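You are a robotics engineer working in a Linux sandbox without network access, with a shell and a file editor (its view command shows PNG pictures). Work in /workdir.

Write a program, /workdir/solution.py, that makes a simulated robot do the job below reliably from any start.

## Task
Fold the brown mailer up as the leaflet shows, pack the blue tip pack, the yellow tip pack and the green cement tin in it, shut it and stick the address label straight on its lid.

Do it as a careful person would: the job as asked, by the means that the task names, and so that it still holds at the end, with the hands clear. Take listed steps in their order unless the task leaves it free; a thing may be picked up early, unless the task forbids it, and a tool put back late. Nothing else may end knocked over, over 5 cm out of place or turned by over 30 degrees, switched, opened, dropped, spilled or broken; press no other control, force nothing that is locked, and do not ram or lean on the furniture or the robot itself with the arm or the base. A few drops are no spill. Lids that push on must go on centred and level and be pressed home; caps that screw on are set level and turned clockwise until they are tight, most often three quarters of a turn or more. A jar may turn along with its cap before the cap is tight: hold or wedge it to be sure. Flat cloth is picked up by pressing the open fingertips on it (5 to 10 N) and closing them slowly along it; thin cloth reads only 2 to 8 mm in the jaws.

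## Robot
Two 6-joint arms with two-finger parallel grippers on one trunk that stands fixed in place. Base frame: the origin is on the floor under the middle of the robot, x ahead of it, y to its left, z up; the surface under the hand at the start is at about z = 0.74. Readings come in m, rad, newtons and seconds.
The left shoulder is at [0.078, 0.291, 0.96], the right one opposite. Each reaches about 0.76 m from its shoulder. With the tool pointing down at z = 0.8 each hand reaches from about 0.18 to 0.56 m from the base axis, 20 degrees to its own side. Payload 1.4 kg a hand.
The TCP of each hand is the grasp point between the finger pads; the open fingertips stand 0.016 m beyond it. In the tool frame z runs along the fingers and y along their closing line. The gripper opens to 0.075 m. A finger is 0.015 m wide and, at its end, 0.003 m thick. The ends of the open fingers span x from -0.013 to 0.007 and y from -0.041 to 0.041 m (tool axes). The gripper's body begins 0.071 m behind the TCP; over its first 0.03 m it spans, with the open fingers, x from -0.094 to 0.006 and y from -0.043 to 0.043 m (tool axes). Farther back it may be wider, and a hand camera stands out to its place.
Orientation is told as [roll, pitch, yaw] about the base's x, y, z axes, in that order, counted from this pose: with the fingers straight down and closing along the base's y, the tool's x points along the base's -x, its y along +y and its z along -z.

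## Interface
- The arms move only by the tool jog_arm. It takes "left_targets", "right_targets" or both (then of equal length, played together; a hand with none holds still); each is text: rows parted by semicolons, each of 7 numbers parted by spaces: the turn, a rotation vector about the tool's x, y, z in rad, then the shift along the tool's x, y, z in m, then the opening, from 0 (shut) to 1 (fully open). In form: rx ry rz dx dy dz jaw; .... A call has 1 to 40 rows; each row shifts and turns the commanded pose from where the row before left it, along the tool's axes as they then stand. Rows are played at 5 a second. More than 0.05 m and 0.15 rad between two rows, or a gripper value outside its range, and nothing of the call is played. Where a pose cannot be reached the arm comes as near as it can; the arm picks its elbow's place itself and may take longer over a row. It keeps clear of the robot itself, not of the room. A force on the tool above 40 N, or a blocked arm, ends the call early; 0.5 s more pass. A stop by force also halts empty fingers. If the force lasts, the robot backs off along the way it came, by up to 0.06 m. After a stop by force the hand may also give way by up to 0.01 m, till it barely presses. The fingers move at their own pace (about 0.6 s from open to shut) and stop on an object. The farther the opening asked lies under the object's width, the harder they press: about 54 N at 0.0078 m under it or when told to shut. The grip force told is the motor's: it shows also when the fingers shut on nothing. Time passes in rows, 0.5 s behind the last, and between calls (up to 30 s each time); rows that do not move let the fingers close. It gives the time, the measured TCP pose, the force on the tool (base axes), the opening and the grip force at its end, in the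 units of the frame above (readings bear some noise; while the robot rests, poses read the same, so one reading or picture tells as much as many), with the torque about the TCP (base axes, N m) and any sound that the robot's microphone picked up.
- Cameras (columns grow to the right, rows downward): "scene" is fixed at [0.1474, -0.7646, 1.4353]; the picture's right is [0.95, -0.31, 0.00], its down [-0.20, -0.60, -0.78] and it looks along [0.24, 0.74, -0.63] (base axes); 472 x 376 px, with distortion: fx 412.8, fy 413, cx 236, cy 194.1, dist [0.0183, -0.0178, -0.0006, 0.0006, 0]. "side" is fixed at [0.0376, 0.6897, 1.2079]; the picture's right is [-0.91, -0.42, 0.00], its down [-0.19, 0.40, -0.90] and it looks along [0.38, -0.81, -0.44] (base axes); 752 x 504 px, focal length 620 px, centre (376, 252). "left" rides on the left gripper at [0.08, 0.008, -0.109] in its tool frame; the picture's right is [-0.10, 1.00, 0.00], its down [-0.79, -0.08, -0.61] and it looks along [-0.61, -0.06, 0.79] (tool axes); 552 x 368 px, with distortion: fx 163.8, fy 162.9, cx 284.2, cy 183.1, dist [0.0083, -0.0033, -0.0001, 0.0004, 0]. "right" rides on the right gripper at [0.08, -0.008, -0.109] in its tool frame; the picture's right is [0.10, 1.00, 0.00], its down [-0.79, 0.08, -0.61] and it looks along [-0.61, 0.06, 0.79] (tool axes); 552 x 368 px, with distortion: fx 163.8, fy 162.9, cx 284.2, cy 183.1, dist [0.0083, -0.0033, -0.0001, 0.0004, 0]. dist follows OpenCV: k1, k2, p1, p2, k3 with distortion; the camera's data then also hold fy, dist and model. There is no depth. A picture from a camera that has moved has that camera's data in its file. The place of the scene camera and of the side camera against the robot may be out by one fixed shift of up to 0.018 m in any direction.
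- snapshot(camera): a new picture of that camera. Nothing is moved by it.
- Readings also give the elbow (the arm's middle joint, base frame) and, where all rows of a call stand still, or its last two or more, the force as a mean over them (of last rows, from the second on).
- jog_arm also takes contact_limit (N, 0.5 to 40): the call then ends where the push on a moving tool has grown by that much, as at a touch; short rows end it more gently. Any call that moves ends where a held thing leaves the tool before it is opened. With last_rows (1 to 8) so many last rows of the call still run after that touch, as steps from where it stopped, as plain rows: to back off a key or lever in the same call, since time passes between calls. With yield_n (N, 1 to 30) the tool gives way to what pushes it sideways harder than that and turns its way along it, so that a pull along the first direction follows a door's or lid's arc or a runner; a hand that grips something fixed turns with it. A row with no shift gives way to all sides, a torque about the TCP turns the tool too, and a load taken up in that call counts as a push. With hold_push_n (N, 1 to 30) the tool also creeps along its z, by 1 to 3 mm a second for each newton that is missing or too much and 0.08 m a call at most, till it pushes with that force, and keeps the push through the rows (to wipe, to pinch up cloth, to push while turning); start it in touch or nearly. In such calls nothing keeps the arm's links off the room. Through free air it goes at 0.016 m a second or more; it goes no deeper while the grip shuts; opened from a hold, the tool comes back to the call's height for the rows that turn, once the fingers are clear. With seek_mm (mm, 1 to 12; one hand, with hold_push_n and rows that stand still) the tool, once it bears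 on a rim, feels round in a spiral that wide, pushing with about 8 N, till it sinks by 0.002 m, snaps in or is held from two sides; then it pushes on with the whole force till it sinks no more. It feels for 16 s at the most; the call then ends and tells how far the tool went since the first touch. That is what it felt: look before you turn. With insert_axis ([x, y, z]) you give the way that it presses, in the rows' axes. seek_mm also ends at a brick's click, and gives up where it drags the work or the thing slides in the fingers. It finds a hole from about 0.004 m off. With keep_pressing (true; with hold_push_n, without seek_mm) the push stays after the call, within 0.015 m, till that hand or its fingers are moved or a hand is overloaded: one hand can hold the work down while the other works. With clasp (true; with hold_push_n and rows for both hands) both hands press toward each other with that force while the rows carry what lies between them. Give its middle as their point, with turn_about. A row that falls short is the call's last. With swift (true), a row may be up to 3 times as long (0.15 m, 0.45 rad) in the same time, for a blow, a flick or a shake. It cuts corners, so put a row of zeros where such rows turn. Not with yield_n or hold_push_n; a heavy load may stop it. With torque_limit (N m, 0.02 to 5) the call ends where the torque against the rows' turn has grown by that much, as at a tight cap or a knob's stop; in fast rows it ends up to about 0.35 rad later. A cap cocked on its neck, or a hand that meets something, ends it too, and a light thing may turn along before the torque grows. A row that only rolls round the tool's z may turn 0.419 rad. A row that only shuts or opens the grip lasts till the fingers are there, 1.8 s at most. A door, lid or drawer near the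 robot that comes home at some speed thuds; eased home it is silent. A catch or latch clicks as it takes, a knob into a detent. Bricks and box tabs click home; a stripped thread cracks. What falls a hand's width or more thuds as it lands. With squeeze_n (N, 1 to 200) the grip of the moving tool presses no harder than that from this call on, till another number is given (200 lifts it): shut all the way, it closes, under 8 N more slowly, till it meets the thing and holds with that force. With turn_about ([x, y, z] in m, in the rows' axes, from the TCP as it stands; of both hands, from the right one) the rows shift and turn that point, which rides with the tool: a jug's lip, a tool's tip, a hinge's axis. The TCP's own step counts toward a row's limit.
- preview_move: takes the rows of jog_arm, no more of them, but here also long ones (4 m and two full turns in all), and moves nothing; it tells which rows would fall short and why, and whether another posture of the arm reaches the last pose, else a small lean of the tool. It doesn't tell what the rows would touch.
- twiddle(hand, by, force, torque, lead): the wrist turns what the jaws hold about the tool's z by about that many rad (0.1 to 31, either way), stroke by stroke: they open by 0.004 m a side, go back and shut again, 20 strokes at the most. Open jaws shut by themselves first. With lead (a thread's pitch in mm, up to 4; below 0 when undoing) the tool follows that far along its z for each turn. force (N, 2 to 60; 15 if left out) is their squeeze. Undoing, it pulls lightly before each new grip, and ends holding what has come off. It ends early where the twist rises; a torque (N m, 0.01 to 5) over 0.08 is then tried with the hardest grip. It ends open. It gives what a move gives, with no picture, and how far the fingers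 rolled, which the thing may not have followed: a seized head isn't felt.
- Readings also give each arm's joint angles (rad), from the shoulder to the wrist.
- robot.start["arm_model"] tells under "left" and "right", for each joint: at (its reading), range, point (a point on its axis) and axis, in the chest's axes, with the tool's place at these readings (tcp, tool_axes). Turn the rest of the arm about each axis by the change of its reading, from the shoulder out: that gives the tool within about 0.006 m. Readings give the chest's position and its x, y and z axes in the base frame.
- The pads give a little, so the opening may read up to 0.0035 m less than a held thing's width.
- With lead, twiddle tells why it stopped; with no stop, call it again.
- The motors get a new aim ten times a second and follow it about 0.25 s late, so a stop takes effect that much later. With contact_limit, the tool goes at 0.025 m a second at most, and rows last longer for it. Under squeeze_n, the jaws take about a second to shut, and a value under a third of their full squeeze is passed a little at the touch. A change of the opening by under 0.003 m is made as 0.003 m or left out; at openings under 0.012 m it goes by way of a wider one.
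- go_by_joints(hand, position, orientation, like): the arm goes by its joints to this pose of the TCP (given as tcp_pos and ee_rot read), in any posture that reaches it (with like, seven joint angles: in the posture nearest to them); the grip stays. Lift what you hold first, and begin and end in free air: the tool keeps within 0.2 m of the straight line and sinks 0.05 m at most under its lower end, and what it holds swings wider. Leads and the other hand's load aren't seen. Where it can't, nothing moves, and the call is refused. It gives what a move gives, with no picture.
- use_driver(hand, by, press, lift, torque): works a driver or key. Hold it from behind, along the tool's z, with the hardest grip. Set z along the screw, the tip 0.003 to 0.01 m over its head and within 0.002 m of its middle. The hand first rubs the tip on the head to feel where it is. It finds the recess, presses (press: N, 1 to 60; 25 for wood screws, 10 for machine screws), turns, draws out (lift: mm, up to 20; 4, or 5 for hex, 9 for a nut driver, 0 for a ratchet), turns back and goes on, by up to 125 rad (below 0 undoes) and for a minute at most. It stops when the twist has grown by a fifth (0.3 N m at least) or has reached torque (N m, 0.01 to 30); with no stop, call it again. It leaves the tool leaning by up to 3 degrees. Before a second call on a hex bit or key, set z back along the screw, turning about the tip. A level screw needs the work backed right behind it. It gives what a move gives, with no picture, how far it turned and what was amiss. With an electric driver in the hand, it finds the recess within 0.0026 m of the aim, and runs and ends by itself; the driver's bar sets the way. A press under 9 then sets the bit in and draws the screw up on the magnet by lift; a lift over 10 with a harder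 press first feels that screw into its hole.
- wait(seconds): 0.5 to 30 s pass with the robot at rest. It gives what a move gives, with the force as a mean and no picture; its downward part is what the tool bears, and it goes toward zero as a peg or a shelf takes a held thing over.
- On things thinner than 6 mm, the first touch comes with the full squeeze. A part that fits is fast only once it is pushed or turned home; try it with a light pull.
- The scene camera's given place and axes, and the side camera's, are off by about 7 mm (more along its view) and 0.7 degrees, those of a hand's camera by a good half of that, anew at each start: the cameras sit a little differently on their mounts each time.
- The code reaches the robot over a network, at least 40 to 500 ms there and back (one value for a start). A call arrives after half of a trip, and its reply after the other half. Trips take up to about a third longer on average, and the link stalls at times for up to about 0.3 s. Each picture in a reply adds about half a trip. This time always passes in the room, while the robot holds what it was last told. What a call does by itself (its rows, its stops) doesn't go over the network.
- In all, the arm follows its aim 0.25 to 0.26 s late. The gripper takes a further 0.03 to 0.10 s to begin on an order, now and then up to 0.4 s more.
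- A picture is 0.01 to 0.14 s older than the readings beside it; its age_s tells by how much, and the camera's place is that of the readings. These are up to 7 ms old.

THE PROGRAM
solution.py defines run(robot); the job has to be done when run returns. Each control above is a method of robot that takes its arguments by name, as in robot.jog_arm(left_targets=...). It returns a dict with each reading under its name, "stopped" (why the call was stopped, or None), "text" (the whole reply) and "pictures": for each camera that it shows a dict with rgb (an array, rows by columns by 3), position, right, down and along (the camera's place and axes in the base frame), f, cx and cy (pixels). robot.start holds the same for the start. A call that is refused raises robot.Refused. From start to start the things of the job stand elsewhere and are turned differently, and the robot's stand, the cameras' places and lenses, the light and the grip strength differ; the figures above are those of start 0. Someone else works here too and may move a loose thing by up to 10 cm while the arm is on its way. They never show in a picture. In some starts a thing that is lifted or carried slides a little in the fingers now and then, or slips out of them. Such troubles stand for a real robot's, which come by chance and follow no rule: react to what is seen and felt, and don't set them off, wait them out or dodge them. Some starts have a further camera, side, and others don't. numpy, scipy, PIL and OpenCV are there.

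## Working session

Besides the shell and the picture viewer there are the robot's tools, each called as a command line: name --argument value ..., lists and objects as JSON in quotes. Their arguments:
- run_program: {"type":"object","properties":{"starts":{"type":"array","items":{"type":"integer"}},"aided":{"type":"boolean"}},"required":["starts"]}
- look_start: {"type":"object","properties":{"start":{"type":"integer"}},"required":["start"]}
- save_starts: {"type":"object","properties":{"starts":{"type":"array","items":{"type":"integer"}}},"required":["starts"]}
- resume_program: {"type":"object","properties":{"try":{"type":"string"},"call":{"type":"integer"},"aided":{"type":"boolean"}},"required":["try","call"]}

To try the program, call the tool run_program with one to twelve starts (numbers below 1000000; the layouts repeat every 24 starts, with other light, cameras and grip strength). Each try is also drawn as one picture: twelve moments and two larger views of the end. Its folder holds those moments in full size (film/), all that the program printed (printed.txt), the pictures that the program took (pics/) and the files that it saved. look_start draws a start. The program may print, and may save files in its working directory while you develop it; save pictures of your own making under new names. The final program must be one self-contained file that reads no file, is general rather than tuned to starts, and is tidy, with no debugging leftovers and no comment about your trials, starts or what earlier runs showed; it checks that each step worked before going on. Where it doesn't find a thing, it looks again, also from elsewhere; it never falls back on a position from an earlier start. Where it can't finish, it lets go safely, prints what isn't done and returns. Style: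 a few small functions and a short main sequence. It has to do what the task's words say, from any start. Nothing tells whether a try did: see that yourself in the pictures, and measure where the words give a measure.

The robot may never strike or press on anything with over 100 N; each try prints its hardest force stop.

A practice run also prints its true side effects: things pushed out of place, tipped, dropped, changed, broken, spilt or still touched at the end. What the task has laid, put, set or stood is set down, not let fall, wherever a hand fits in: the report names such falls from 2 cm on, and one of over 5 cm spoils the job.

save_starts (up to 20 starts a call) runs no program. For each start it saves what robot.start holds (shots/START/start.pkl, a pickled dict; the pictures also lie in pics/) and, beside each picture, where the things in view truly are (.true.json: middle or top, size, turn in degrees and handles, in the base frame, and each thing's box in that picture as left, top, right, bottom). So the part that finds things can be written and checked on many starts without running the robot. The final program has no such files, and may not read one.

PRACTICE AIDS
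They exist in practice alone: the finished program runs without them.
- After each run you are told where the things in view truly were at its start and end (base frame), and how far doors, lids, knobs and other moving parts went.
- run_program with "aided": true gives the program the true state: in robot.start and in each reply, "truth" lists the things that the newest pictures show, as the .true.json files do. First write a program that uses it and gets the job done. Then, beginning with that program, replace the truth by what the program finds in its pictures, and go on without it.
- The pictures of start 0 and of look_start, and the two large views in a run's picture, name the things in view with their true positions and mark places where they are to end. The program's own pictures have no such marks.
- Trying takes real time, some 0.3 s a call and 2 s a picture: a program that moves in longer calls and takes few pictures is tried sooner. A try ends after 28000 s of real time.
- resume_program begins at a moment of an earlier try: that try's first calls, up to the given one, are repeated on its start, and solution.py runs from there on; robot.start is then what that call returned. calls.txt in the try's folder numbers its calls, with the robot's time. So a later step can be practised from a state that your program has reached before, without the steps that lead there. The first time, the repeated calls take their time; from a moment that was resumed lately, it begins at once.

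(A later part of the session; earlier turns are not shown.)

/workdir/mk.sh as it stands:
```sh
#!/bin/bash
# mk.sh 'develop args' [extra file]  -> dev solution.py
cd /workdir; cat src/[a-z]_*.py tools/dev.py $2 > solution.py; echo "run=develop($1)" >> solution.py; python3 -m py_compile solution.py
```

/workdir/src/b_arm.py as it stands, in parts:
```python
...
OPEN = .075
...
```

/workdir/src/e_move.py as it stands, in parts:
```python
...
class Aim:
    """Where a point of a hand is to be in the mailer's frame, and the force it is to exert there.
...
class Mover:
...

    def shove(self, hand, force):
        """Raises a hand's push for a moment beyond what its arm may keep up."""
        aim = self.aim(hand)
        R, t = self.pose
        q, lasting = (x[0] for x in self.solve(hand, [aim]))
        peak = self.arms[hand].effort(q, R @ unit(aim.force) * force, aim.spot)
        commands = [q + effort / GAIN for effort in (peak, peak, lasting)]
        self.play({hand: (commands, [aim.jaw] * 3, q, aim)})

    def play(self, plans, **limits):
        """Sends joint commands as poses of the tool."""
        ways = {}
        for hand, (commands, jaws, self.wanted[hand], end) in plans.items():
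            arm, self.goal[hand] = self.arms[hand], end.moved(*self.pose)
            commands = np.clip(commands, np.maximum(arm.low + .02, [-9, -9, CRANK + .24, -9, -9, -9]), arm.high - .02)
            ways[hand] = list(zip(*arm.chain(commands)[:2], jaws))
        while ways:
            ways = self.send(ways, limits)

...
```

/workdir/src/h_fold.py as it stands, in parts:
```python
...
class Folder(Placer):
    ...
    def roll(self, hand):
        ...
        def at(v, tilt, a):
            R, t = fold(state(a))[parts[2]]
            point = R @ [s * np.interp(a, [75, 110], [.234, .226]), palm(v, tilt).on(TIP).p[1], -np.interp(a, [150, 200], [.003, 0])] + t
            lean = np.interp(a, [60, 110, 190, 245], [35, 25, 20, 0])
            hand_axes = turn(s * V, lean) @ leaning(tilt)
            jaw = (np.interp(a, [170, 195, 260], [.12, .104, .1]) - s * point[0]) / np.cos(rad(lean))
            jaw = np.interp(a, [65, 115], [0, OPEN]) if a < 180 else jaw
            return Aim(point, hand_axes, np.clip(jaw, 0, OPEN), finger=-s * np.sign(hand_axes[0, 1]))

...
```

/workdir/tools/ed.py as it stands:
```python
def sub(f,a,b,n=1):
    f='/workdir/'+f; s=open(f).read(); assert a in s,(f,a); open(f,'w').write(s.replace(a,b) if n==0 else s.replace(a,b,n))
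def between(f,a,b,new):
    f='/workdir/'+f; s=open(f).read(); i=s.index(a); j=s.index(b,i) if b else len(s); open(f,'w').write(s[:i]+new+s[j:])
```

```bash
cd /workdir && cat src/f_hand.py src/z_main.py tools/dev.py
```

```text
# ---------------------------------------------------------------- handling

SURVEY = [(.38, .12, .91, 15, -25, 0), (.43, .16, .87, 35, -35, 30), (.49, .06, .88, 18, 0, 40), (.36, -.04, .87, 10, 0, 90),
          (.33, .07, .88, 0, 0, -30), (.4, .03, .87, 8, 0, -90), (.47, -.06, .87, 30, 10, -40), (.36, .05, .87, 38, 30, -20)]
LOOKOUTS = [(.36, .3, .95, 35, 0, 0), (.25, .25, .95, 0, 0, 60), (.45, .2, .97, 50, 20, 0)]
LENS, FOCUS = np.array([.08, 0, -.109]), np.array([.01, 0, .1])
Load = namedtuple('Load', 'grip low high')


def pointing(out, tilt, roll):
    """Tool axes with the fingers tilted from straight down toward a level direction; unrolled, the camera is behind them."""
    return axes(out * np.sin(rad(tilt)) - Z * np.cos(rad(tilt)), -out) @ turn(Z, roll)


class Handler(Watcher):
    """Moves that all steps share."""
    keeper = None

    def hover(self, hand, x, y, z, tilt, swing=0, roll=0, jaw=OPEN):
        """Travels to a place given for the left hand, or to its mirror image for the right one."""
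        (R, t), arm = self.pose, self.arms[hand]
        place = np.array([x, y * arm.side, z])
        out = turn(Z, swing * arm.side) @ unit((place - arm.foot) * [1, 1, 0])
        self.travel(hand, Aim(place, pointing(out, tilt, roll * arm.side), jaw).moved(R.T, -R.T @ t))

    def leave(self, hand):
        """Takes a pressing hand off its work."""
        if self.goal[hand].force.any():
            slack = self.aim(hand).but(force=NONE)
            self.move(**{hand: [slack, slack.by(Z * .01), slack.by(unit(Z - slack.R[:, 2]) * .05)]})

    def park(self, *hands):
        """Puts hands up on their own sides."""
        for hand in hands:
            self.leave(hand)
            if norm(self.goal[hand].tcp - [.3, .3 * self.arms[hand].side, .97]) > .03:
                self.hover(hand, .3, .3, .97, 17, jaw=self.goal[hand].jaw)

    def approach(self, hand, aim, look=True):
        """Travels to an aim, once the other hand has made room for it, and sees that the mailer is still there."""
        other = OTHER[hand]
        there = self.arms[hand].balls(self.solve(hand, [aim])[0][0], aim.jaw)
        busy = self.goal[other].force.any() or self.goal[other].jaw == 0
        if not busy and gap_between(there, self.arms[other].balls(self.joints(other), OPEN)) < .04:
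            self.park(other)
        self.leave(hand)
        self.travel(hand, aim)
        if look and self.look(hand) > .018:
            raise Failed('the mailer has moved')

    def touch_down(self, hand, aim, push=6, look=True):
        """Comes down gently on an aim, and presses."""
        self.approach(hand, aim.by(Z * .045), look)
        self.move(**{hand: [aim.by(Z * h, force=NONE) for h in (.008, .004, .001, -.001)] + [aim.but(force=aim.force * Z)]}, push=push)

    def grasped(self, hand, low=.0008, high=.005):
        self.trace('pinch', hand)
        if not low < self.width(hand) < high:
            raise Failed(f'the {hand} hand missed its grip')

    def pinch(self, hand, aim, way=None, high=.005):
        """Comes in along the fingers, or from another way, and shuts them on card."""
        aim = aim.on(TIP).but(force=NONE, jaw=.03)
        self.approach(hand, aim.by(-aim.R[:, 2] * .055 if way is None else way))
        self.move(**{hand: [aim, aim.but(jaw=0)]}, step=.012, squeeze=200)
        self.grasped(hand, high=high)
        if norm(self.felt(hand).p - aim.p) > .016:
            raise Failed(f'the {hand} hand has run into the card')

    def let_go(self, hand, jaw=.03, back=.055, up=0.):
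        aim = self.felt(hand).on(TIP).but(force=NONE)
        self.move(**{hand: [aim, aim.but(jaw=jaw), aim.by(Z * up - aim.R[:, 2] * back, jaw=jaw)]})

    def steady(self, hand):
        """Sees that a hand that holds the mailer has not slipped off it."""
        self.trace('steady', hand)
        if self.felt(hand).p[2] < self.aim(hand).p[2] - .01:
            raise Failed(f'the {hand} hand has slipped off')

    def carries(self, hand):
        """Whether a hand still has the thing that it took."""
        if hand in self.loads and not self.loads[hand].low < self.width(hand) < self.loads[hand].high:
            self.unload(hand)
        return hand in self.loads

    def unload(self, hand):
        del self.loads[hand]
        self.arms[hand].load = np.zeros((0, 4))

    def back_off(self):
        """Frees the hands from whatever they touch but do not carry, and parks them. One that keeps the mailer in shape stays."""
        hands = [hand for hand in HANDS if hand != self.keeper]
        for hand in sorted(hands, key=self.holding):
            with suppress(Failed):
                if self.carries(hand):
                    self.move(**{hand: self.felt(hand).by(Z * .04, force=NONE)})
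                elif self.felt(hand).tcp[2] < .21:
                    self.let_go(hand, np.clip(self.width(hand) + .01, .025, OPEN))
        for hand in sorted(hands, key=lambda hand: -self.felt(hand).tcp[2]):
            with suppress(Failed):
                self.park(hand)

    def put_back(self):
        """Sets what the hands still carry down where they took it."""
        self.keeper = None
        for hand in filter(self.carries, HANDS):
            grip = self.loads[hand].grip.moved(self.pose[0].T, -self.pose[0].T @ self.pose[1])
            with suppress(Failed):
                self.approach(hand, grip.by(Z * .05), look=False)
                self.move(**{hand: grip}, step=.008)
                self.unload(hand)
        self.back_off()

    def stands(self, hand, spots, brace=NONE, height=CARD):
        """Ways for a hand to press the mailer down with both fingertips, each as hard as the soft arm may."""
        arm, (R, t) = self.arms[hand], self.pose
        costs, aims = [], []
        for (cost, spot), tilt, swing, flip in product(spots, (12, 28, 42), range(-120, 121, 30), (0, 180)):
            out = turn(Z, swing) @ unit(((t - arm.foot) @ R + [*spot, 0]) * [1, 1, 0])
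            costs.append(cost)
            aims.append(Aim([*spot, height], pointing(out, tilt, flip), .03, brace - 25 * Z, TOE if flip else HEEL))
        q = self.solve(hand, aims)[0]
        forces = np.maximum(25 * np.minimum(*(bearable(arm.effort(q, R @ f - 25 * Z)) for f in (NONE, 1.3 * brace))), 13)
        slacks = arm.slack(self.solve(hand, [aim.by(Z * .05) for aim in aims])[0])
        return [(cost + (25 - f) / 40, [aim.but(force=brace - f * Z)])
                for cost, aim, f, slack in zip(costs, aims, forces, slacks) if slack > -.05]

    def team(self, hand, options, states, touch, spots, brace=NONE):
        """Picks one of the options for a hand's work, and has the other hand hold the mailer down for it."""
        other = OTHER[hand]
        work = self.rank(hand, options, states, touch, keep=40)
        stands = self.stands(other, spots, brace)
        held = self.aim(other).but(force=brace + self.aim(other).force * Z)
        if self.holding(other):
            stands += [(cost - .25, [held]) for cost, spot in spots if norm(held.p[:2] - spot) < .015]
        choice, stand = self.pair(work, self.rank(other, stands, states, keep=400))
        if stands[stand][1][0] is not held:
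            self.leave(hand)
            self.touch_down(other, stands[stand][1][0])
        return choice

    def pick(self, hand, options, states, touch, later=None):
        """Picks one of the options for a hand's work next to the other hand, which may go to a later aim meanwhile."""
        beside = [self.aim(OTHER[hand])] + [later or self.aim(OTHER[hand])] * (len(options[0][1]) - 1)
        other = self.rank(OTHER[hand], [(0, beside)], [{}])[0]._replace(grade=1.1)
        return self.pair(self.rank(hand, options, states, touch, keep=40), [other])[0]

    def watch(self, hand, point, normal):
        """Takes a picture of a face from near by, as squarely as the hand can get at it."""
        arm, (R, t) = self.arms[hand], self.pose
        out, options = unit((point + (t - arm.foot) @ R) * [1, 1, 0]), []
        for tilt, swing, roll in product((5, 15, 25, 35, 45), (-30, 0, 30), range(-120, 121, 30)):
            aim = Aim(point, pointing(turn(Z, swing) @ out, tilt, roll), OPEN, point=FOCUS)
            options.append((1 + unit(aim.R @ (FOCUS - LENS)) @ normal, [aim]))
        self.approach(hand, options[self.pick(hand, options, [{}], [])][1][0], look=False)
        return self.view(hand)

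    def check(self, name, expected, least, **spans):
        """Looks whether a crease that has just been bent has stayed so."""
        self.angles[name] = expected
        self.look(*HANDS, 'scene', spans={**spans, name: (0, expected + 20)})
        if self.angles[name] < least:
            raise Failed(f'the {name} has not stayed up')

    def persist(self, step, *creases, tries=4):
        """Runs a step. If it fails, the hands back off, look at the creases in question and try again."""
        for self.attempt in range(tries):
            try:
                return step()
            except Failed as trouble:
                if self.attempt == tries - 1:
                    raise
                print(f'Trying again, as {trouble}.')
            self.back_off()
            for _ in range(2):
                with suppress(Failed):
                    self.look(*HANDS, *self.fixed, spans={name: (0, 110) for name in creases if name not in self.locked})

    def calibrate(self):
        """Finds the flat blank, and learns the errors of arms and cameras from pictures of it."""
        self.forget()
        views = [self.view(name) for name in (*HANDS, *self.fixed)]
        self.search(views, range(-180, 180, 30))
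        self.state[POSE][2] = (self.state[POSE][2] + 270) % 360 - 270
        self.unsettle(.02, 4)
        for hand in HANDS:
            self.park(OTHER[hand])
            for place in SURVEY:
                self.hover(hand, *place)
                views.append(self.view(hand))
            self.sight_fingers([view for view in views if view.name == hand])
        self.park('right')
        met = self.refine(views, (2, 1.5, 1, .5, .25, .1, 0, 0))
        self.trace('look', views, met)
        if met < .8:
            raise Failed('the flat mailer is not to be made out')

    def locate(self, name):
        """Finds a thing with all cameras, if need be from other places."""
        hand = 'right' if name == LABEL else 'left'
        for place in LOOKOUTS:
            with suppress(Failed):
                return self.find(name, [self.view(camera) for camera in (hand, *self.fixed)])
            self.hover(hand, *place)
        self.find(name, [self.view(hand)])

    def sight(self, hand, name):
        """Looks at a thing from near by, and sees that it is still where it was."""
        before, view = self.things[name], self.view(hand)
        self.find(name, [view, self.view('scene')], view)
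        if norm(self.things[name].centre - before.centre) > .02:
            raise Failed(f'the {name} has moved')

    def place_of(self, name):
        """A thing's middle and turn in the mailer's frame."""
        (R, t), thing = self.pose, self.things[name]
        return (thing.centre - t) @ R, thing.yaw - self.state[POSE][2]


# ---------------------------------------------------------------- the job

def fold_up(bot):
    bot.persist(bot.calibrate)
    bot.persist(bot.survey)
    bot.persist(bot.lay_out)
    bot.persist(bot.stand_front, 'front', 'right front ear', tries=6)
    for hand in 'right', 'left':
        bot.persist(partial(bot.turn_front_ear, hand), hand + ' front ear')
    for hand in 'left', 'right':
        bot.persist(partial(bot.stand_back_ear, hand), hand + ' back ear')
    for hand in 'right', 'left':
        bot.persist(partial(bot.start_side, hand), hand + ' outer', hand + ' inner')
    bot.persist(partial(bot.lay_out, 8))
    bot.persist(partial(bot.close_side, 'left'), 'back', 'front', *flap('left outer'))
    bot.persist(bot.close_last_side, *flap('right outer'))


def shut(bot):
    bot.persist(bot.bend_right_wing, 'right wing')
    bot.persist(bot.shut_lid, 'lid', 'tuck', 'left wing')


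def label(bot):
    bot.persist(bot.present_lid)
    bot.persist(bot.stick_label)
    bot.persist(bot.press_label)


def run(robot):
    bot = Labeller(robot)
    job = [('fold the mailer', fold_up), ('pack it', Packer.pack_all), ('shut it', shut), ('label it', label)]
    try:
        while job:
            job[0][1](bot)
            job.pop(0)
    except (Failed, robot.Refused) as trouble:
        print(f'Not done, as {trouble}:', ', '.join(name for name, _ in job))
    bot.put_back()


import os, pickle, re, time
np.set_printoptions(precision=2,suppress=True,linewidth=200)
def mm(v): return '['+' '.join('%d'%x for x in np.round(np.array(v)*1e3))+']'
def pname(n):
    n=n[13:]
    return {'front wall':'front','back wall':'back'}.get(n) or n.replace(' wall top',' top').replace(' wall','').replace('lid wing','wing').replace('tuck flap','tuck').replace('lid tuck','tuck')
def angles_of(T):
    A={pname(n):t['now'] for n,t in T.items() if 'now' in t}; m=T.get('brown mailer')
    for n,t in T.items():
        w=pname(n).split()
        if m and len(w)==3 and w[2]=='ear' and w[1] not in A and abs(t['axis'][2])>.3:
            a=np.array(t['axis'])*np.sign(t['axis'][2]); A[w[1]]=deg(np.arctan2(a[2],a@turn(Z,m['yaw'])@V*(1 if w[1]=='back' else -1)))
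    return A
def short(n): return ''.join(w[0] for w in n.split()) if ' ' in n else n[:2].upper()
def notes(r): return ' // '.join(l for l in r['text'].split('\n') if l and not l.startswith(('t:','left_','right_','chest','left joints','right joints','stops so far')))
LOG=[None]
def say(*a):
    if LOG[0] is None: LOG[0]=open('log.txt','a',buffering=1)
    print(*a,file=LOG[0])
class Count:
    def __init__(s,r,n): s.r=r; s.n=n; s.start=r.start; s.Refused=r.Refused; s.truth=s.old={}
    def __getattr__(s,name):
        def f(**k):
            s.n+=1
            try: r=getattr(s.r,name)(**k)
            except s.Refused as e: say('  REFUSED',s.n,name,str(e)[:150]); raise
            if name=='go_by_joints': say('  anchor',s.n,k['hand'],mm(np.array(r[k['hand']+'_tcp_pos'])-k['position']),round(r['t']-s.bot.last['t'],1))
            if name=='snapshot':
                s.truth.update({t['name']:t for t in r.get('truth',[])})
                os.makedirs('views',exist_ok=True); pic=r['pictures'][k['camera']]
                pickle.dump((k['camera'],{**s.bot.last,**r,'pictures':{k['camera']:{**pic,'rgb':cv2.imencode('.png',pic['rgb'])[1]}}},s.bot.dump()),open('views/%03d.pkl'%s.n,'wb'))
            else:
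                s.old=s.truth or s.old; s.truth={}
                if notes(r): say('  NOTE',s.n,notes(r)[:160])
            return r
        return f
class Done(Exception): pass
class Dev(Labeller):
    first=last=ck=None; off=np.zeros(3); n_edges=0; shown={}; stage=0; dry=False
    def __init__(s,robot):
        start=robot.start; s.robot=Count(robot,0); s.robot.bot=s; s.skip=0
        if s.ck:
            d=pickle.load(open(s.ck,'rb')); d=d[2] if type(d) is tuple else d; s.robot.start={**start,'arm_model':d['am'],'pictures':dict.fromkeys(d['fixed']),'chest position':d['chest']}
        s.asleep=bool(s.ck); Labeller.__init__(s,s.robot); s.asleep=False; s.am=s.robot.start['arm_model']; s.chest=s.robot.start['chest position']
        if s.ck: s.restore(d); s.skip=s.stage+1; s.stage=0
    def anchor(s,h):
        if not s.asleep: return Labeller.anchor(s,h)
        s.command[h],s.wanted[h]=s.measured(h),s.joints(h)
    def dump(s):
        d={k:v for k,v in vars(s).items() if k not in('robot','arms','goal','things','last','skip','loads','watching','asleep')}
        return deepcopy(dict(d,goal={h:vars(g) for h,g in s.goal.items()},things={n:tuple(b) for n,b in s.things.items()},load=s.arms['left'].load,n=s.robot.n,rload=s.arms['right'].load,held={h:(vars(l.grip),*l[1:]) for h,l in s.loads.items()}))
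    def restore(s,d):
        d=deepcopy(d); s.state[:]=d.pop('state'); s.robot.n=d.pop('n'); s.arms['left'].load=d.pop('load'); s.arms['right'].load=d.pop('rload',np.zeros((0,4))); s.loads={h:Load(Aim(**l[0]),*l[1:]) for h,l in d.pop('held',{}).items()}; s.goal={h:Aim(**g) for h,g in d.pop('goal').items()}; s.things={n:Block(*b) for n,b in d.pop('things').items()}; vars(s).update(d); s.command={h:(*c[:2],s.goal[h].jaw) for h,c in s.command.items()}
    def persist(s,step,*a,**k):
        s.stage+=1
        if s.stage<s.skip: return
        name=getattr(step,'__name__',None) or step.func.__name__+' '+str(step.args[0])
        say('==',s.stage,name,'call',s.robot.n,'t',s.last['t'])
        def logged():
            try: return step()
            except Failed as e: say('  FAILED',s.robot.n,e); raise
        Labeller.persist(s,logged,*a,**{**k,**({'tries':s.tries} if s.tries else {})})
        if not s.dry: pickle.dump(s.dump(),open('ck%d.pkl'%s.stage,'wb'))
        if s.stage==s.stop: raise Done
    def pack_all(s):
        if s.skip<=14: return Labeller.pack_all(s)
        for u,floor in (.034, CARD), (-.034, CARD), (0, .021):
            waiting=sorted([n for n in ITEMS if n in s.things] or ITEMS,key=lambda n:n in s.things and s.stage+1>=s.skip and (s.best_grip(n) is None,s.things[n].centre[0]))
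            s.persist(partial(s.pack,waiting[0],u,floor),tries=5)
    def glance(s,kind):
        if not s.peek or s.fine and s.stage not in s.fine: return ''
        s.robot.truth={}; os.makedirs('peek',exist_ok=True); os.makedirs('views',exist_ok=True)
        for c in s.fixed[::-1][:s.peek]:
            s.robot.n+=1; r=s.robot.r.snapshot(camera=c); p=r['pictures'][c]; s.robot.truth.update({t['name']:t for t in r.get('truth',[])})
            v=View(c,p,s.state[SLOTS[c]]); x,y=v.project(s.pose[1]+Z*.08).astype(int); k=int(.19*v.f/norm(v.position-s.pose[1]))
            cv2.imwrite('peek/%03d_%s.png'%(s.robot.n,kind),cv2.resize(cv2.getRectSubPix(p['rgb'][...,::-1].copy(),(2*k,2*k),(int(x),int(y))),(360,360),interpolation=cv2.INTER_CUBIC))
        if kind!='step': pickle.dump((None,None,s.dump()),open('views/%03d.pkl'%s.robot.n,'wb'))
        T=s.robot.truth; m=T.get('brown mailer'); A=angles_of(T)
        return '| '+(m and '%s %.0f tilt%g '%(mm(m['centre']),m['yaw'],m['tilt']) or '')+' '.join('%s%.0f'%(short(n),a) for n,a in sorted(A.items()) if n not in s.locked and abs(a)>2.5 and (s.stage not in(12,13) or n[:4]!=('righ' if s.stage==12 else 'left') or 'ear' in n))
    def tell(s,h):
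        f=s.felt(h); return '%s %s d%s F%s w%.1f'%(h[0],mm(f.p),mm(f.p-s.aim(h).p),mm(f.force/1e3),s.width(h)*1e3)
    def follow(s,hand,at,marks,*a,**k):
        try: Labeller.follow(s,hand,at,marks,*a,**k)
        finally: say('  follow',round(marks[-1]),s.tell(hand),s.glance('follow'))
    def trace(s,kind,*a):
        T=s.robot.old if kind=='look' and len(a[0])>8 else s.robot.truth
        if kind=='count': s.n_edges=a[0]
        elif kind=='step':
            if s.stage in s.steps: say('   step',round(a[1]),s.tell(a[0]),s.tell(OTHER[a[0]]),s.glance('step'))
        elif kind=='travel':
            if a[2].max()>.7 or a[3][:,3:5].min()<0: say('  travel',a[0][0],'%.1f'%a[2].max(),'qtscogl'[a[2].argmax()],*(mm(x[3:5]) for x in (a[3][0],a[3].min(0),a[3][-1])))
        elif kind=='pair':
            gap=min(gap_between(a[0].true,a[1].true).min(),gap_between(a[0].told,a[1].told).min()) if a[0] is not a[1] else .099
            say('  pair',a[0].index,a[1].index,'%.2f'%a[0].margins[0],mm(a[0].margins[1:]),'%.2f'%a[1].margins[0],mm(a[1].margins[1:]),mm([gap]))
        elif kind=='look':
            m=T.get('brown mailer'); A=angles_of(T); e=''
            if m:
                d=s.state[POSE]-[*m['centre'][:2],m['yaw']]
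                if len(a[0])>8: s.off=d; say('  offsets',*(deg(s.arms[h].error[:6]).round(1) for h in HANDS),d)
                d=d-s.off; e='err%s %.1f'%(mm(d[:2]),d[2])+(' TILT %g'%m['tilt'] if m['tilt'] else '')
            say('  look',s.robot.n,''.join(v.name[0] if v.name!='side' else 'S' for v in a[0][:5]),'q%.2f n%d'%(a[1],s.n_edges),mm(s.state[48:50]),'%.1f'%s.state[50],e,
                ' '.join('%s%.0f'%(short(n),s.angles[n])+('(%.0f)'%A[n] if n in A else '') for n in CREASES if n not in s.locked and (abs(s.angles[n]-s.shown.get(n,0))>2.5 or abs(A.get(n,s.angles[n])-s.angles[n])>3.5 and n[-3:] not in('top','ner'))))
            s.shown={n:s.angles[n] if abs(s.angles[n]-s.shown.get(n,0))>2.5 else s.shown.get(n,0) for n in CREASES}
        elif kind=='found':
            b,t=s.things[a[0]],T.get(a[0]); say('  found',short(a[0]),'%.2f'%s.score,mm(b.centre[:2]),'%.0f'%b.yaw,*(['err',mm((b.centre-t['centre'])[:2]-s.off[:2]),'%.1f'%((b.yaw-t['yaw']-s.off[2]+90)%180-90)] if t else []))
        elif kind=='spot': s.score=a[1]
        elif kind=='plan': say('  plan',*('%.3f,%.3f,%.0f'%tuple(p) for p in a[0]),*map(short,a[1]))
        elif isinstance(a[0],str) and a[0] in HANDS: say('  '+kind,s.robot.n,s.tell(a[0]),s.glance(kind))
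        else: say('  '+kind,*a)
Dev.stop=0
Dev.tries=Dev.peek=0; Dev.fine=Dev.steps=()
def develop(source=None,stage=0,stop=0,tries=0,peek=0,fine=(),view=0,todo='',steps=()):
    Dev.tries,Dev.peek,Dev.fine,Dev.steps=tries,peek,fine,steps
    def run(robot):
        start=os.getcwd().split('start')[-1]; Dev.stop=stop; Dev.ck=source and f'/workdir/runs/{source}_start{start}/ck{stage}.pkl'
        if view: Dev.ck=f'/workdir/runs/{source}_start{start}/views/{view:03d}.pkl'
        bot=Dev(robot)
        try:
            if todo: bot.attempt=0; bot.stage=bot.skip-1; exec(todo,globals(),{'b':bot}); raise Done
            fold_up(bot); bot.pack_all(); shut(bot); label(bot); bot.back_off(); say('DONE',bot.last['t'])
            for c in bot.fixed: bot.view(c)
        except Done: say('STOP',bot.robot.n)
        except Failed as e: print('FAILED at stage',bot.stage,e); say('GAVE UP')
    return run
```

```bash
cd /workdir && grep -n "step\|follow\|pinch\|press\|NOTE\|look\|FAIL" runs/116_start31/log.txt | cut -c1-230 | head -50; ls runs | tail -20
```

```text
2:  look 375 r q0.88 n124 [415 -15] -90.2 err[4 1] -0.5 ro35
4:   step 76 r [167 10 117] d[2 -1 0] F[-1 1 -2] w15.8 l [-95 -38 72] d[-2 1 -5] F[0 -1 -10] w9.0 | [414 -12 742] -90 tilt0 ri26 ro48 rt3
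5:   step 91 r [134 11 126] d[1 0 -2] F[-1 0 -1] w38.9 l [-93 -39 72] d[0 0 -5] F[0 -2 -10] w9.0 | [414 -12 742] -90 tilt1 ri32 ro60 rt5
6:   step 106 r [101 10 128] d[0 -1 -1] F[0 0 0] w60.5 l [-94 -38 72] d[-1 1 -5] F[0 -1 -10] w9.0 | [413 -12 742] -90 tilt1 rbe88 ri36 ro73 rt7
7:   step 120 r [77 10 126] d[1 0 1] F[0 0 -1] w74.9 l [-94 -39 72] d[-1 0 -5] F[0 -1 -10] w8.6 | [413 -11 743] -90 tilt1 rbe88 ri40 ro82 rt8
8:   step 135 r [65 10 119] d[-1 -1 1] F[0 0 -1] w74.9 l [-94 -40 72] d[-1 0 -5] F[0 -1 -10] w8.6 | [413 -11 742] -90 tilt1 rbe89 ri45 ro86 rt9
9:   step 150 r [55 10 111] d[-2 -1 3] F[-1 1 -2] w74.9 l [-94 -39 72] d[-1 0 -5] F[0 -1 -10] w8.6 | [413 -11 742] -90 tilt1 rbe89 ri51 ro89 rt11
10:   step 165 r [49 10 96] d[-1 -1 0] F[0 1 -3] w74.9 l [-94 -39 72] d[0 0 -5] F[0 -1 -11] w8.6 | [413 -11 742] -90 tilt0 rbe90 rfe90 ri62 ro90 rt15
11:   step 180 r [49 10 80] d[2 -1 -3] F[0 0 -3] w71.3 l [-94 -39 72] d[-1 0 -5] F[0 -1 -10] w8.6 | [413 -11 742] -90 tilt0 rbe90 rfe89 ri82 ro89 rt16
12:   step 194 r [51 7 66] d[4 -4 -5] F[0 0 -2] w60.5 l [-95 -38 72] d[-2 1 -5] F[0 -2 -10] w8.6 | [413 -11 742] -90 tilt0 rbe90 rfe88 ri104 ro78 rt15
13:   step 208 r [52 9 63] d[1 -2 4] F[-2 3 -6] w54.7 l [-95 -38 73] d[-1 1 -4] F[0 -1 -11] w8.6 | [413 -11 741] -90 tilt0 rbe99 rfe89 ri112 ro82 rt7
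14:   step 222 r [52 10 60] d[-5 0 12] F[-1 5 -11] w47.2 l [-95 -39 72] d[-2 0 -5] F[-1 -3 -10] w8.6 | [414 -10 742] -89 tilt0 rbe118 rfe90 ri115 ro90 rt5
15:   step 236 r [55 12 57] d[-9 2 18] F[3 8 -17] w43.2 l [-97 -38 72] d[-4 1 -5] F[-2 -4 -10] w8.6 | [415 -10 741] -89 tilt0 rbe115 rfe105 ri124 ro91
16:   step 250 r [88 11 23] d[14 1 -10] F[8 0 -4] w27.4 l [-97 -38 73] d[-4 1 -4] F[-6 -4 -11] w8.6 | [415 -9 741] -89 tilt0 rbe90 rfe90 ri122 ro90 rt57
17:  follow 250 r [88 11 23] d[14 1 -10] F[8 0 -4] w27.4 | [415 -9 741] -89 tilt0 rbe90 rfe90 ri122 ro90 rt58
18:  pinch 405 r [93 8 24] d[5 -3 -9] F[0 -3 5] w8.3 | [413 -10 742] -89 tilt0 rbe90 rfe90 ri121 ro90 rt59
19:  NOTE 408 heard: click, click
20:  press 408 r [94 -42 66] d[1 -8 -11] F[1 2 -28] w9.4 | [412 -9 741] -89 tilt0 rbe90 rfe90 ri100 ro90 rt81
101_start27
101_start31
101_start33
101_start36
101_start40
102_start0
103_start31
104_start31
105_start31
106_start31
107_start31
108_start31
109_start31
110_start31
111_start31
112_start31
113_start31
114_start31
115_start31
116_start31
```

```bash
cd /workdir && cat > /tmp/e.py <<'E'
from ed import *
sub('src/h_fold.py',"np.interp(a, [170, 195, 260], [.12, .104, .1])","np.interp(a, [166, 182, 200], [.12, .1, .098])")
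sub('src/h_fold.py',"return Aim(point, hand_axes, np.clip(jaw, 0, OPEN), finger=-s * np.sign(hand_axes[0, 1]))",
"""inward = -s * U * np.interp(a, [170, 190, 230, 250], [0, 1.5, 1.5, 0])
            return Aim(point, hand_axes, np.clip(jaw, 0, OPEN), inward, finger=-s * np.sign(hand_axes[0, 1]))""")
between('src/e_move.py','    def shove(self','    def play(self','')
E
PYTHONPATH=tools python3 /tmp/e.py; grep -n "def play" -B3 src/e_move.py; cat tools/ed.py; ./mk.sh "source='115',view=373,peek=1,steps=(13,),todo='b.roll(\"right\")'"
```

```text
162-            plans[hand] = commands, [a.jaw for a in aims[1:]], q[-1], aims[-1]
163-        self.play(plans, **{'squeeze_n': squeeze} if squeeze else {})
164-
165:    def play(self, plans, **limits):
def sub(f,a,b,n=1):
    f='/workdir/'+f; s=open(f).read(); assert a in s,(f,a); open(f,'w').write(s.replace(a,b) if n==0 else s.replace(a,b,n))
def between(f,a,b,new):
    f='/workdir/'+f; s=open(f).read(); i=s.index(a); j=s.index(b,i) if b else len(s); open(f,'w').write(s[:i]+new+s[j:])
```

resume_program --try "115_start31" --call 373 --aided true

```text
start 31: the program ran to its end; ended at 592 s after 37 calls; force stops 0; side effects: parcel right side is still touched; parcel right inner is still touched; parcel left side is still touched; parcel left inner is still touched; parcel right roll is still touched; parcel left roll is still touched; picture: runs/117_start31/film.png
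truly, at the start (base frame, m): brown mailer middle [0.448, -0.046, 0.741], turned -83.0 degrees; blue tip pack middle [0.739, 0.276, 0.749], turned 151.0 degrees; brown mailer inside top [0.452, -0.046, 0.743], turned -83.0 degrees; yellow tip pack middle [0.545, 0.288, 0.749], turned -36.0 degrees; green cement tin middle [0.619, 0.181, 0.748], turned 79.0 degrees; address label middle [0.617, -0.38, 0.815], turned -65.0 degrees; brown mailer right front ear middle [0.373, -0.177, 0.741], turned to -0.0 degrees (shut 90.0, open 0.0); brown mailer front wall middle [0.356, -0.058, 0.741], turned to -0.0 degrees (shut 90.0, open 0.0); brown mailer right outer wall middle [0.466, -0.18, 0.741], turned to -0.0 degrees (shut 90.0, open 0.0); brown mailer right wall top middle [0.471, -0.22, 0.741], turned to 0.0 degrees (shut 90.0, open 0.0); brown mailer left front ear middle [0.342, 0.061, 0.741], turned to -0.0 degrees (shut 90.0, open 0.0); brown mailer right inner wall middle [0.476, -0.259, 0.741], turned to 0.0 degrees (shut 90.0, open 0.0); brown mailer right back ear middle [0.555, -0.154, 0.741], turned to 0.0 degrees (shut 90.0, open 0.0); brown mailer left outer wall middle [0.431, 0.087, 0.741], turned to -0.0 degrees (shut 90.0, open 0.0); brown mailer back wall middle [0.54, -0.034, 0.741], turned to -0.0 degrees (shut 90.0, open 0.0); brown mailer left wall top middle [0.425, 0.127, 0.741], turned to 0.0 degrees (shut 90.0, open 0.0)
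truly, at the end (base frame, m): brown mailer middle [0.413, -0.01, 0.741], turned -90.0 degrees; blue tip pack middle [0.739, 0.276, 0.749], turned 151.0 degrees; yellow tip pack middle [0.545, 0.288, 0.749], turned -36.0 degrees; green cement tin middle [0.619, 0.181, 0.748], turned 79.0 degrees; address label middle [0.617, -0.38, 0.815], turned -65.0 degrees; brown mailer left outer wall middle [0.412, 0.088, 0.778], turned to 89.7 degrees (shut 90.0, open 0.0); brown mailer right outer wall middle [0.414, -0.108, 0.778], turned to 89.8 degrees (shut 90.0, open 0.0); brown mailer right inner wall middle [0.414, -0.102, 0.78], turned to 99.2 degrees (shut 90.0, open 0.0); brown mailer right back ear middle [0.446, -0.105, 0.777], turned to 89.5 degrees (shut 90.0, open 0.0); brown mailer left front ear middle [0.38, 0.085, 0.777], turned to 89.5 degrees (shut 90.0, open 0.0); brown mailer right front ear middle [0.381, -0.105, 0.777], turned to 89.5 degrees (shut 90.0, open 0.0); brown mailer right wall top middle [0.414, -0.105, 0.815], turned to 81.2 degrees (shut 90.0, open 0.0); brown mailer left wall top middle [0.412, 0.085, 0.814], turned to 93.3 degrees (shut 90.0, open 0.0); brown mailer back wall middle [0.471, -0.01, 0.778], turned to 88.2 degrees (shut 90.0, open 0.0); brown mailer front wall middle [0.355, -0.011, 0.778], turned to 88.2 degrees (shut 90.0, open 0.0); brown mailer right lid wing middle [0.474, -0.124, 0.869], turned to 0.4 degrees (shut 90.0, open 0.0)
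truly, parts that move: brown mailer right front ear turns from 90 (shut) to 0 (open) degrees: -0 at the start, -0 to 90.1 on the way, 89.5 at the end; brown mailer front wall turns from 90 (shut) to 0 (open) degrees: -0 at the start, -0 to 88.2 on the way, 88.2 at the end; brown mailer right outer wall turns from 90 (shut) to 0 (open) degrees: -0 at the start, -0 to 90.4 on the way, 89.8 at the end; brown mailer right wall top turns from 90 (shut) to 0 (open) degrees: 0 at the start, 0 to 81.2 on the way, 81.2 at the end; brown mailer left front ear turns from 90 (shut) to 0 (open) degrees: -0 at the start, -0 to 89.5 on the way, 89.5 at the end; brown mailer right inner wall turns from 90 (shut) to 0 (open) degrees: 0 at the start, 0 to 135.3 on the way, 99.2 at the end; brown mailer right back ear turns from 90 (shut) to 0 (open) degrees: 0 at the start, 0 to 90.1 on the way, 89.5 at the end; brown mailer left outer wall turns from 90 (shut) to 0 (open) degrees: -0 at the start, -0 to 89.7 on the way, 89.7 at the end
```

```bash
cd /workdir && cut -c1-200 runs/117_start31/log.txt | tail -14; cat src/g_place.py
```

```text
   step 135 r [64 11 119] d[-2 0 1] F[0 0 -1] w74.9 l [-93 -39 72] d[0 0 -5] F[1 -1 -10] w8.6 | [413 -11 742] -90 tilt0 rbe89 ri45 ro87 rt9
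   step 150 r [55 10 109] d[-1 -1 1] F[0 0 -2] w74.9 l [-94 -39 72] d[-1 0 -5] F[0 -1 -10] w8.6 | [413 -11 742] -90 tilt0 rbe89 ri52 ro88 rt12
   step 165 r [48 10 98] d[-2 -1 2] F[0 1 -3] w74.9 l [-93 -39 72] d[-1 0 -5] F[0 -1 -10] w8.6 | [413 -11 742] -90 tilt0 rbe90 ri62 ro90 rt14
   step 180 r [47 10 80] d[0 -1 -3] F[0 0 -2] w59.0 l [-93 -39 72] d[-1 0 -5] F[1 -1 -10] w8.6 | [413 -11 742] -90 tilt0 rbe90 rfe90 ri81 ro90 rt15
   step 194 r [49 10 70] d[1 0 0] F[-1 0 -2] w53.3 l [-94 -39 72] d[-1 0 -5] F[1 -1 -10] w8.6 | [413 -11 742] -90 tilt0 rbe90 rfe90 ri92 ro90 rt15
   step 208 r [52 11 59] d[1 1 1] F[-1 0 -2] w47.5 l [-95 -38 72] d[-3 1 -5] F[1 -1 -10] w8.6 | [413 -11 742] -90 tilt0 rbe90 rfe90 ri107 ro90 rt15
   step 222 r [58 11 51] d[1 1 2] F[-1 0 -3] w41.0 l [-94 -39 72] d[-1 0 -5] F[1 -1 -11] w8.6 | [413 -11 742] -90 tilt0 rbe90 rfe90 ri120 ro90 rt14
   step 236 r [66 12 40] d[2 1 1] F[0 0 -2] w32.4 l [-94 -40 71] d[-2 -1 -6] F[0 -1 -10] w8.6 | [413 -11 742] -90 tilt0 rbe90 rfe90 ri135 ro90 rt13
   step 250 r [76 12 38] d[2 2 5] F[1 1 -3] w22.7 l [-95 -38 72] d[-3 1 -5] F[-1 -2 -10] w8.6 | [413 -11 741] -90 tilt0 rbe90 rfe90 ri135 ro90 rt25
  follow 250 r [76 12 38] d[2 2 5] F[1 1 -3] w22.7 | [413 -11 741] -90 tilt0 rbe90 rfe90 ri134 ro90 rt25
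  pinch 405 r [93 11 37] d[7 1 3] F[-1 1 -2] w8.3 | [413 -10 742] -90 tilt0 rbe90 rfe90 ri123 ro90 rt57
  NOTE 408 heard: click, click
  press 408 r [94 -37 68] d[1 -3 -9] F[0 0 -27] w9.4 | [413 -10 741] -90 tilt0 rbe90 rfe90 ri100 ro90 rt81
STOP 410


# ---------------------------------------------------------------- making room

MIDWAY = np.array([.395, -.01, -90])
FLOOR = np.array([(u, v, 0) for u, v in product((-.04, 0, .04), np.arange(-.05, .28, .04))])
FINGER_ROOM = [('front', (.17, -.09, 0)), ('front', (.13, -.135, 0))] + [
    (f'{side} {name}', (s * u, v, z)) for side, s in SIDES.items() for name, u, v, z in
    [('outer', .275, -.015, 0), ('outer', .275, .015, 0), ('back ear', .173, .09, 0), ('back ear', .215, .095, .06), ('wing', .23, 0, .07)]]
HANDLES = [(0, 'outer', .135, 0), (0, 'back ear', .118, .09), (0, 'front ear', .118, -.09), (.2, 'base', .07, 0), (.25, 'back', .07, .09)]


def leaning(tilt, yaw=0):
    """Tool axes with the jaws level and the fingers pointing down and ahead."""
    return turn(Z, yaw) @ turn(U, tilt) @ axes(-Z, -V)


def laid_at(places, points):
    """Points of the mailer when it lies at some places."""
    return np.concatenate([points @ R.T + t for R, t in starmap(placed, places)])


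def lack(room, need):
    return max(1 - room / need, 0)


class Placer(Handler):
    def shift(self, name, goal, square=False):
        """Slides an item to a place with two fingertips on its top; with square, it is turned to lie fore and aft."""
        def ways():
            (centre, yaw), (R, t) = self.place_of(name), self.pose
            out = unit((centre - (self.arms['left'].foot - t) @ R) * [1, 1, 0])
            heading, spin = deg(np.arctan2(-out[0], out[1])), (-yaw % 180 - 90) * (square and name != TIN)
            start, end = (p * [1, 1, 0] - .008 * out + Z * SIZES[name][2] for p in (centre, (goal - t) @ R))
            pull = 2 * unit(end - start) - 5 * Z
            return [(tilt / 300 + abs(swing) / 200 + (1 - share) * abs(spin) / 200,
                     [Aim(start, leaning(tilt, heading + swing), .022, pull, HEEL),
                      Aim(end, leaning(min(tilt, 25) if square else tilt, heading + swing + share * spin), .022, pull, HEEL)])
                    for tilt, swing, share in product((5, 20, 35, 45, 50, 55), (-30, -15, 0, 15, 30), (1, .5, 0))]
        best = self.rank('left', ways(), [{}], [name, 'leaflet'])[0]
        self.trace('pair', best, best)
        self.approach('left', ways()[best.index][1][0].by(Z * .045), look=False)
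        self.sight('left', name)
        start, end = ways()[best.index][1]
        self.move(left=[start.by(Z * h, force=NONE) for h in (.008, .004, .001)] + [start.but(force=-5 * Z), start, end], step=.015, push=3)
        self.leave('left')
        self.things[name] = self.things[name].moved(*goal[:2], self.things[name].yaw)
        self.locate(name)

    def carried_to(self, aim, place):
        """Aims that ride with the mailer from where it lies to a place."""
        R, t = self.pose
        return [aim.moved(R.T @ T, (s - t) @ R) for T, s in starmap(placed, np.linspace(self.state[POSE], place, 4))]

    def slide(self, place):
        """Drags the mailer to a place with the fingertips of both hands on its lid if it is shut, else on its flat parts."""
        flat, options = [name for name, (R, _) in fold(self.angles).items() if R[2, 2] > .997], {}
        for hand, s in SIDES.items():
            if 'lid' in self.locked:
                stands = self.stands(hand, [(0, (s * .072, v)) for v in (-.025, 0, .025)], height=LID)
            else:
                stands = self.stands(hand, [(cost, (s * u, v)) for cost, name, u, v in HANDLES if name in flat or f'{hand} {name}' in flat])
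            options[hand] = [(cost, self.carried_to(aim.but(force=-7 * Z), place)[::3]) for cost, (aim,) in stands]
        chosen = self.pair(*(self.rank(hand, options[hand], [{}], ['lid'], keep=60) for hand in HANDS))
        aims = {hand: options[hand][k][1][0] for hand, k in zip(HANDS, chosen)}
        for hand in HANDS:
            self.touch_down(hand, aims[hand], push=3)
        ways = {hand: self.carried_to(aim, place) for hand, aim in aims.items()}
        self.move(step=.01, push=3, **{hand: [b.but(force=b.force + 3 * unit(b.p - a.p)) for a, b in zip(way, way[1:])] + way[-1:]
                                       for hand, way in ways.items()})
        self.move(**{hand: way[-1].by((way[-1].p - self.felt(hand).p) * [1, 1, 0]) for hand, way in ways.items()})
        self.state[POSE] = place
        for hand in HANDS:
            self.leave(hand)
        self.unsettle(.006, 2)
        self.look(*HANDS, 'scene')

    def take_wall(self, hand):
        """Takes a finished side wall between the fingers."""
        grip = Aim([SIDES[hand] * .095, -.01, .05], leaning(29))
        self.pinch(hand, grip, high=.016)
        return grip

    def take_ear(self, hand):
        """Pinches an ear that stands on the flat back wall."""
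        grips = [Aim([SIDES[hand] * .095, .092, .028], leaning(tilt), force=-1.5 * Z) for tilt in range(10, 31, 5)]
        grip = grips[self.pick(hand, [(k / 50, [grip]) for k, grip in enumerate(grips)], [{}], [hand + ' back ear'])]
        self.pinch(hand, grip)
        return grip

    def tow(self, place):
        """Draws the mailer to a place by a finished side wall, or else by an ear."""
        hand = 'left' if self.state[POSE][1] > place[1] and ('left outer' in self.locked or not self.locked) else 'right'
        self.park(OTHER[hand])
        self.move(**{hand: self.carried_to((self.take_wall if self.locked else self.take_ear)(hand), place)}, step=.01)
        self.state[POSE] = place
        self.let_go(hand, back=.08)
        self.unsettle(.006, 2)
        self.look(hand, 'scene')

    def bring(self, place):
        """Moves the mailer toward a place, by at most a moderate turn."""
        way = place - self.state[POSE]
        standing = 'lid' not in self.locked and min(self.angles['left outer'], self.angles['right outer']) > 20
        (self.tow if standing else self.slide)(self.state[POSE] + way / np.ceil(abs(way[2]) / 32 + .01))

    def shape(self):
        """Points all over the mailer as it is folded now, and points where the fingers will still need room."""
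        solid = Solid((np.eye(3), NONE), self.angles)
        rim = apply(solid.turns[RIM_PANEL], RIM_POINT) + solid.shifts[RIM_PANEL]
        floor = FLOOR[FLOOR[:, 1] < (1 if self.angles['back'] < 30 else .05)]
        return np.vstack([rim[::2], floor]), np.array([point for name, point in FINGER_ROOM if self.angles[name] < 30])

    def crowding(self, places, sheet, fingers):
        """What it costs to move the mailer through some places and to work on it at the last one; also the items in the way."""
        points = np.vstack([laid_at(places, sheet), laid_at(places[-1:], fingers)])
        room, feeder = {name: self.things[name].gaps(points).min() for name in ITEMS}, self.blocks()['feeder'].gaps(points)
        blocking = [name for name in ITEMS if room[name] < .003 and name not in self.stuck]
        cost = sum(.3 if name in blocking else .04 * lack(room[name], .015) + 40 * max(-room[name], 0) for name in ITEMS)
        cost += lack(feeder.min(), .01) + .5 * lack(feeder[-len(fingers):].min(), .045)
        cost += 20 * (max(points[:, 0].max() - self.depth, 0) + max(self.edge - .03 - points[:, 0].min(), 0))
        return cost, blocking

    def plan(self, fuss, sheet, fingers):
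        """Chooses the working place, and the places on the way there. Gives also the items that have to make way."""
        def awkward(home):
            room = laid_at([home], fingers)
            return (fuss * abs(home - MIDWAY) @ [1, 1, .005]
                    + 50 * (max(self.edge - room[:, 0].min(), 0) + max(room[:, 1].max() - self.brink, 0)))

        def swept(path):
            return np.vstack([np.linspace(a, b, 8) for a, b in zip([here, *path], path)])
        here, crowding = self.state[POSE].copy(), partial(self.crowding, sheet=sheet, fingers=fingers)
        homes = np.array(list(product(np.arange(.395, .466, .01), np.arange(-.12, .111, .01), range(-100, -79, 5))))
        homes = sorted(homes, key=lambda home: awkward(home) + crowding([home])[0])[:12]
        detours = list(product((-.03, 0, .03), (-.06, -.03, 0, .03), (-10, 0, 10)))
        paths = [path for home in homes for path in [[home]] + [[(here + home) / 2 + detour, home] for detour in detours]]
        path = min(paths, key=lambda path: awkward(path[-1]) + crowding(swept(path))[0] + .04 * len(path)
                   + .5 * separation(np.array([here, *path[:-1]]), np.array(path)).sum())
        return path, swept(path), crowding(swept(path))[1]

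    def refuges(self, name, needed, near, square=False):
        """The places near another one to which an item can be slid, clear of some points; the best comes first."""
        def cost(goal):
            way = [item.moved(*p) for p in np.linspace([*item.centre[:2], yaw], [*goal[:2], 0 if square else yaw], 6)[1:]]
            corners = way[-1].corners()
            return (norm(goal - near) + lack(way[-1].gaps(needed).min(), .015) + .3 * lack(way[-1].gaps(others).min(), .025)
                    + lack(min(block.gaps(np.vstack([lying, others])).min() for block in way) + .01, .012)
                    + 50 * (max(self.edge - corners[:, 0].min(), 0) + max(corners[:, 1].max() - self.brink, 0) + max(goal[0] - self.depth, 0)))
        item, lying = self.things[name], laid_at([self.state[POSE]], self.shape()[0])
        yaw = (item.yaw + 90) % 180 - 90
        others = np.vstack([thing.corners() for other, thing in self.things.items() if other != name])
        goals = near + [(dx, dy, 0) for dx, dy in product(np.arange(-.15, .151, .015), repeat=2)]
        costs = np.array([cost(goal) for goal in goals])
        return list(goals[costs.argsort()][:(costs < .7).sum()])

    def survey(self):
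        """Finds the things, and notes how far the table and the free room are known to reach."""
        for name in (LABEL, *ITEMS):
            self.locate(name)
        sheet = laid_at([self.state[POSE]], self.shape()[0])
        points = np.vstack([sheet, *(self.things[name].corners() for name in ITEMS)])
        self.edge, self.brink = points[:, 0].min() - .002, points[:, 1].max() + .02
        self.depth = max(self.depth, sheet[:, 0].max())

    def lay_out(self, fuss=2.5):
        """Slides the mailer to a working place where both hands get at it, and the items out of its way.
        The more fuss, the more trouble is taken for the very best place."""
        self.stuck, self.fuss, (sheet, fingers) = set(), fuss, self.shape()
        for _ in range(10):
            path, places, blocking = self.plan(fuss, sheet, fingers)
            self.trace('plan', np.round(path, 3), blocking)
            self.home, needed = path[-1], np.vstack([laid_at(places[::-2], sheet), laid_at(path[-1:], fingers)])
            goals = blocking and self.refuges(blocking[0], needed, self.things[blocking[0]].centre)
            if goals:
                self.shift(blocking[0], goals[0])
            elif blocking:
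                self.stuck.add(blocking[0])
            elif separation(self.state[POSE], self.home) > .012:
                self.bring(path[0])
            else:
                return
        raise Failed('there is no room for the mailer')

    def settle(self, play=.025):
        """Brings the mailer back if it is off its working place; after a mishap, the items are looked for again."""
        if self.locked:
            for _ in range(4):
                if separation(self.state[POSE], self.home) > play:
                    self.bring(self.home)
        elif self.attempt or separation(self.state[POSE], self.home) > play:
            for name in ITEMS:
                self.locate(name)
            if separation(self.state[POSE], self.home) > play or self.crowding([self.state[POSE]], *self.shape())[1]:
                self.lay_out(self.fuss)
```

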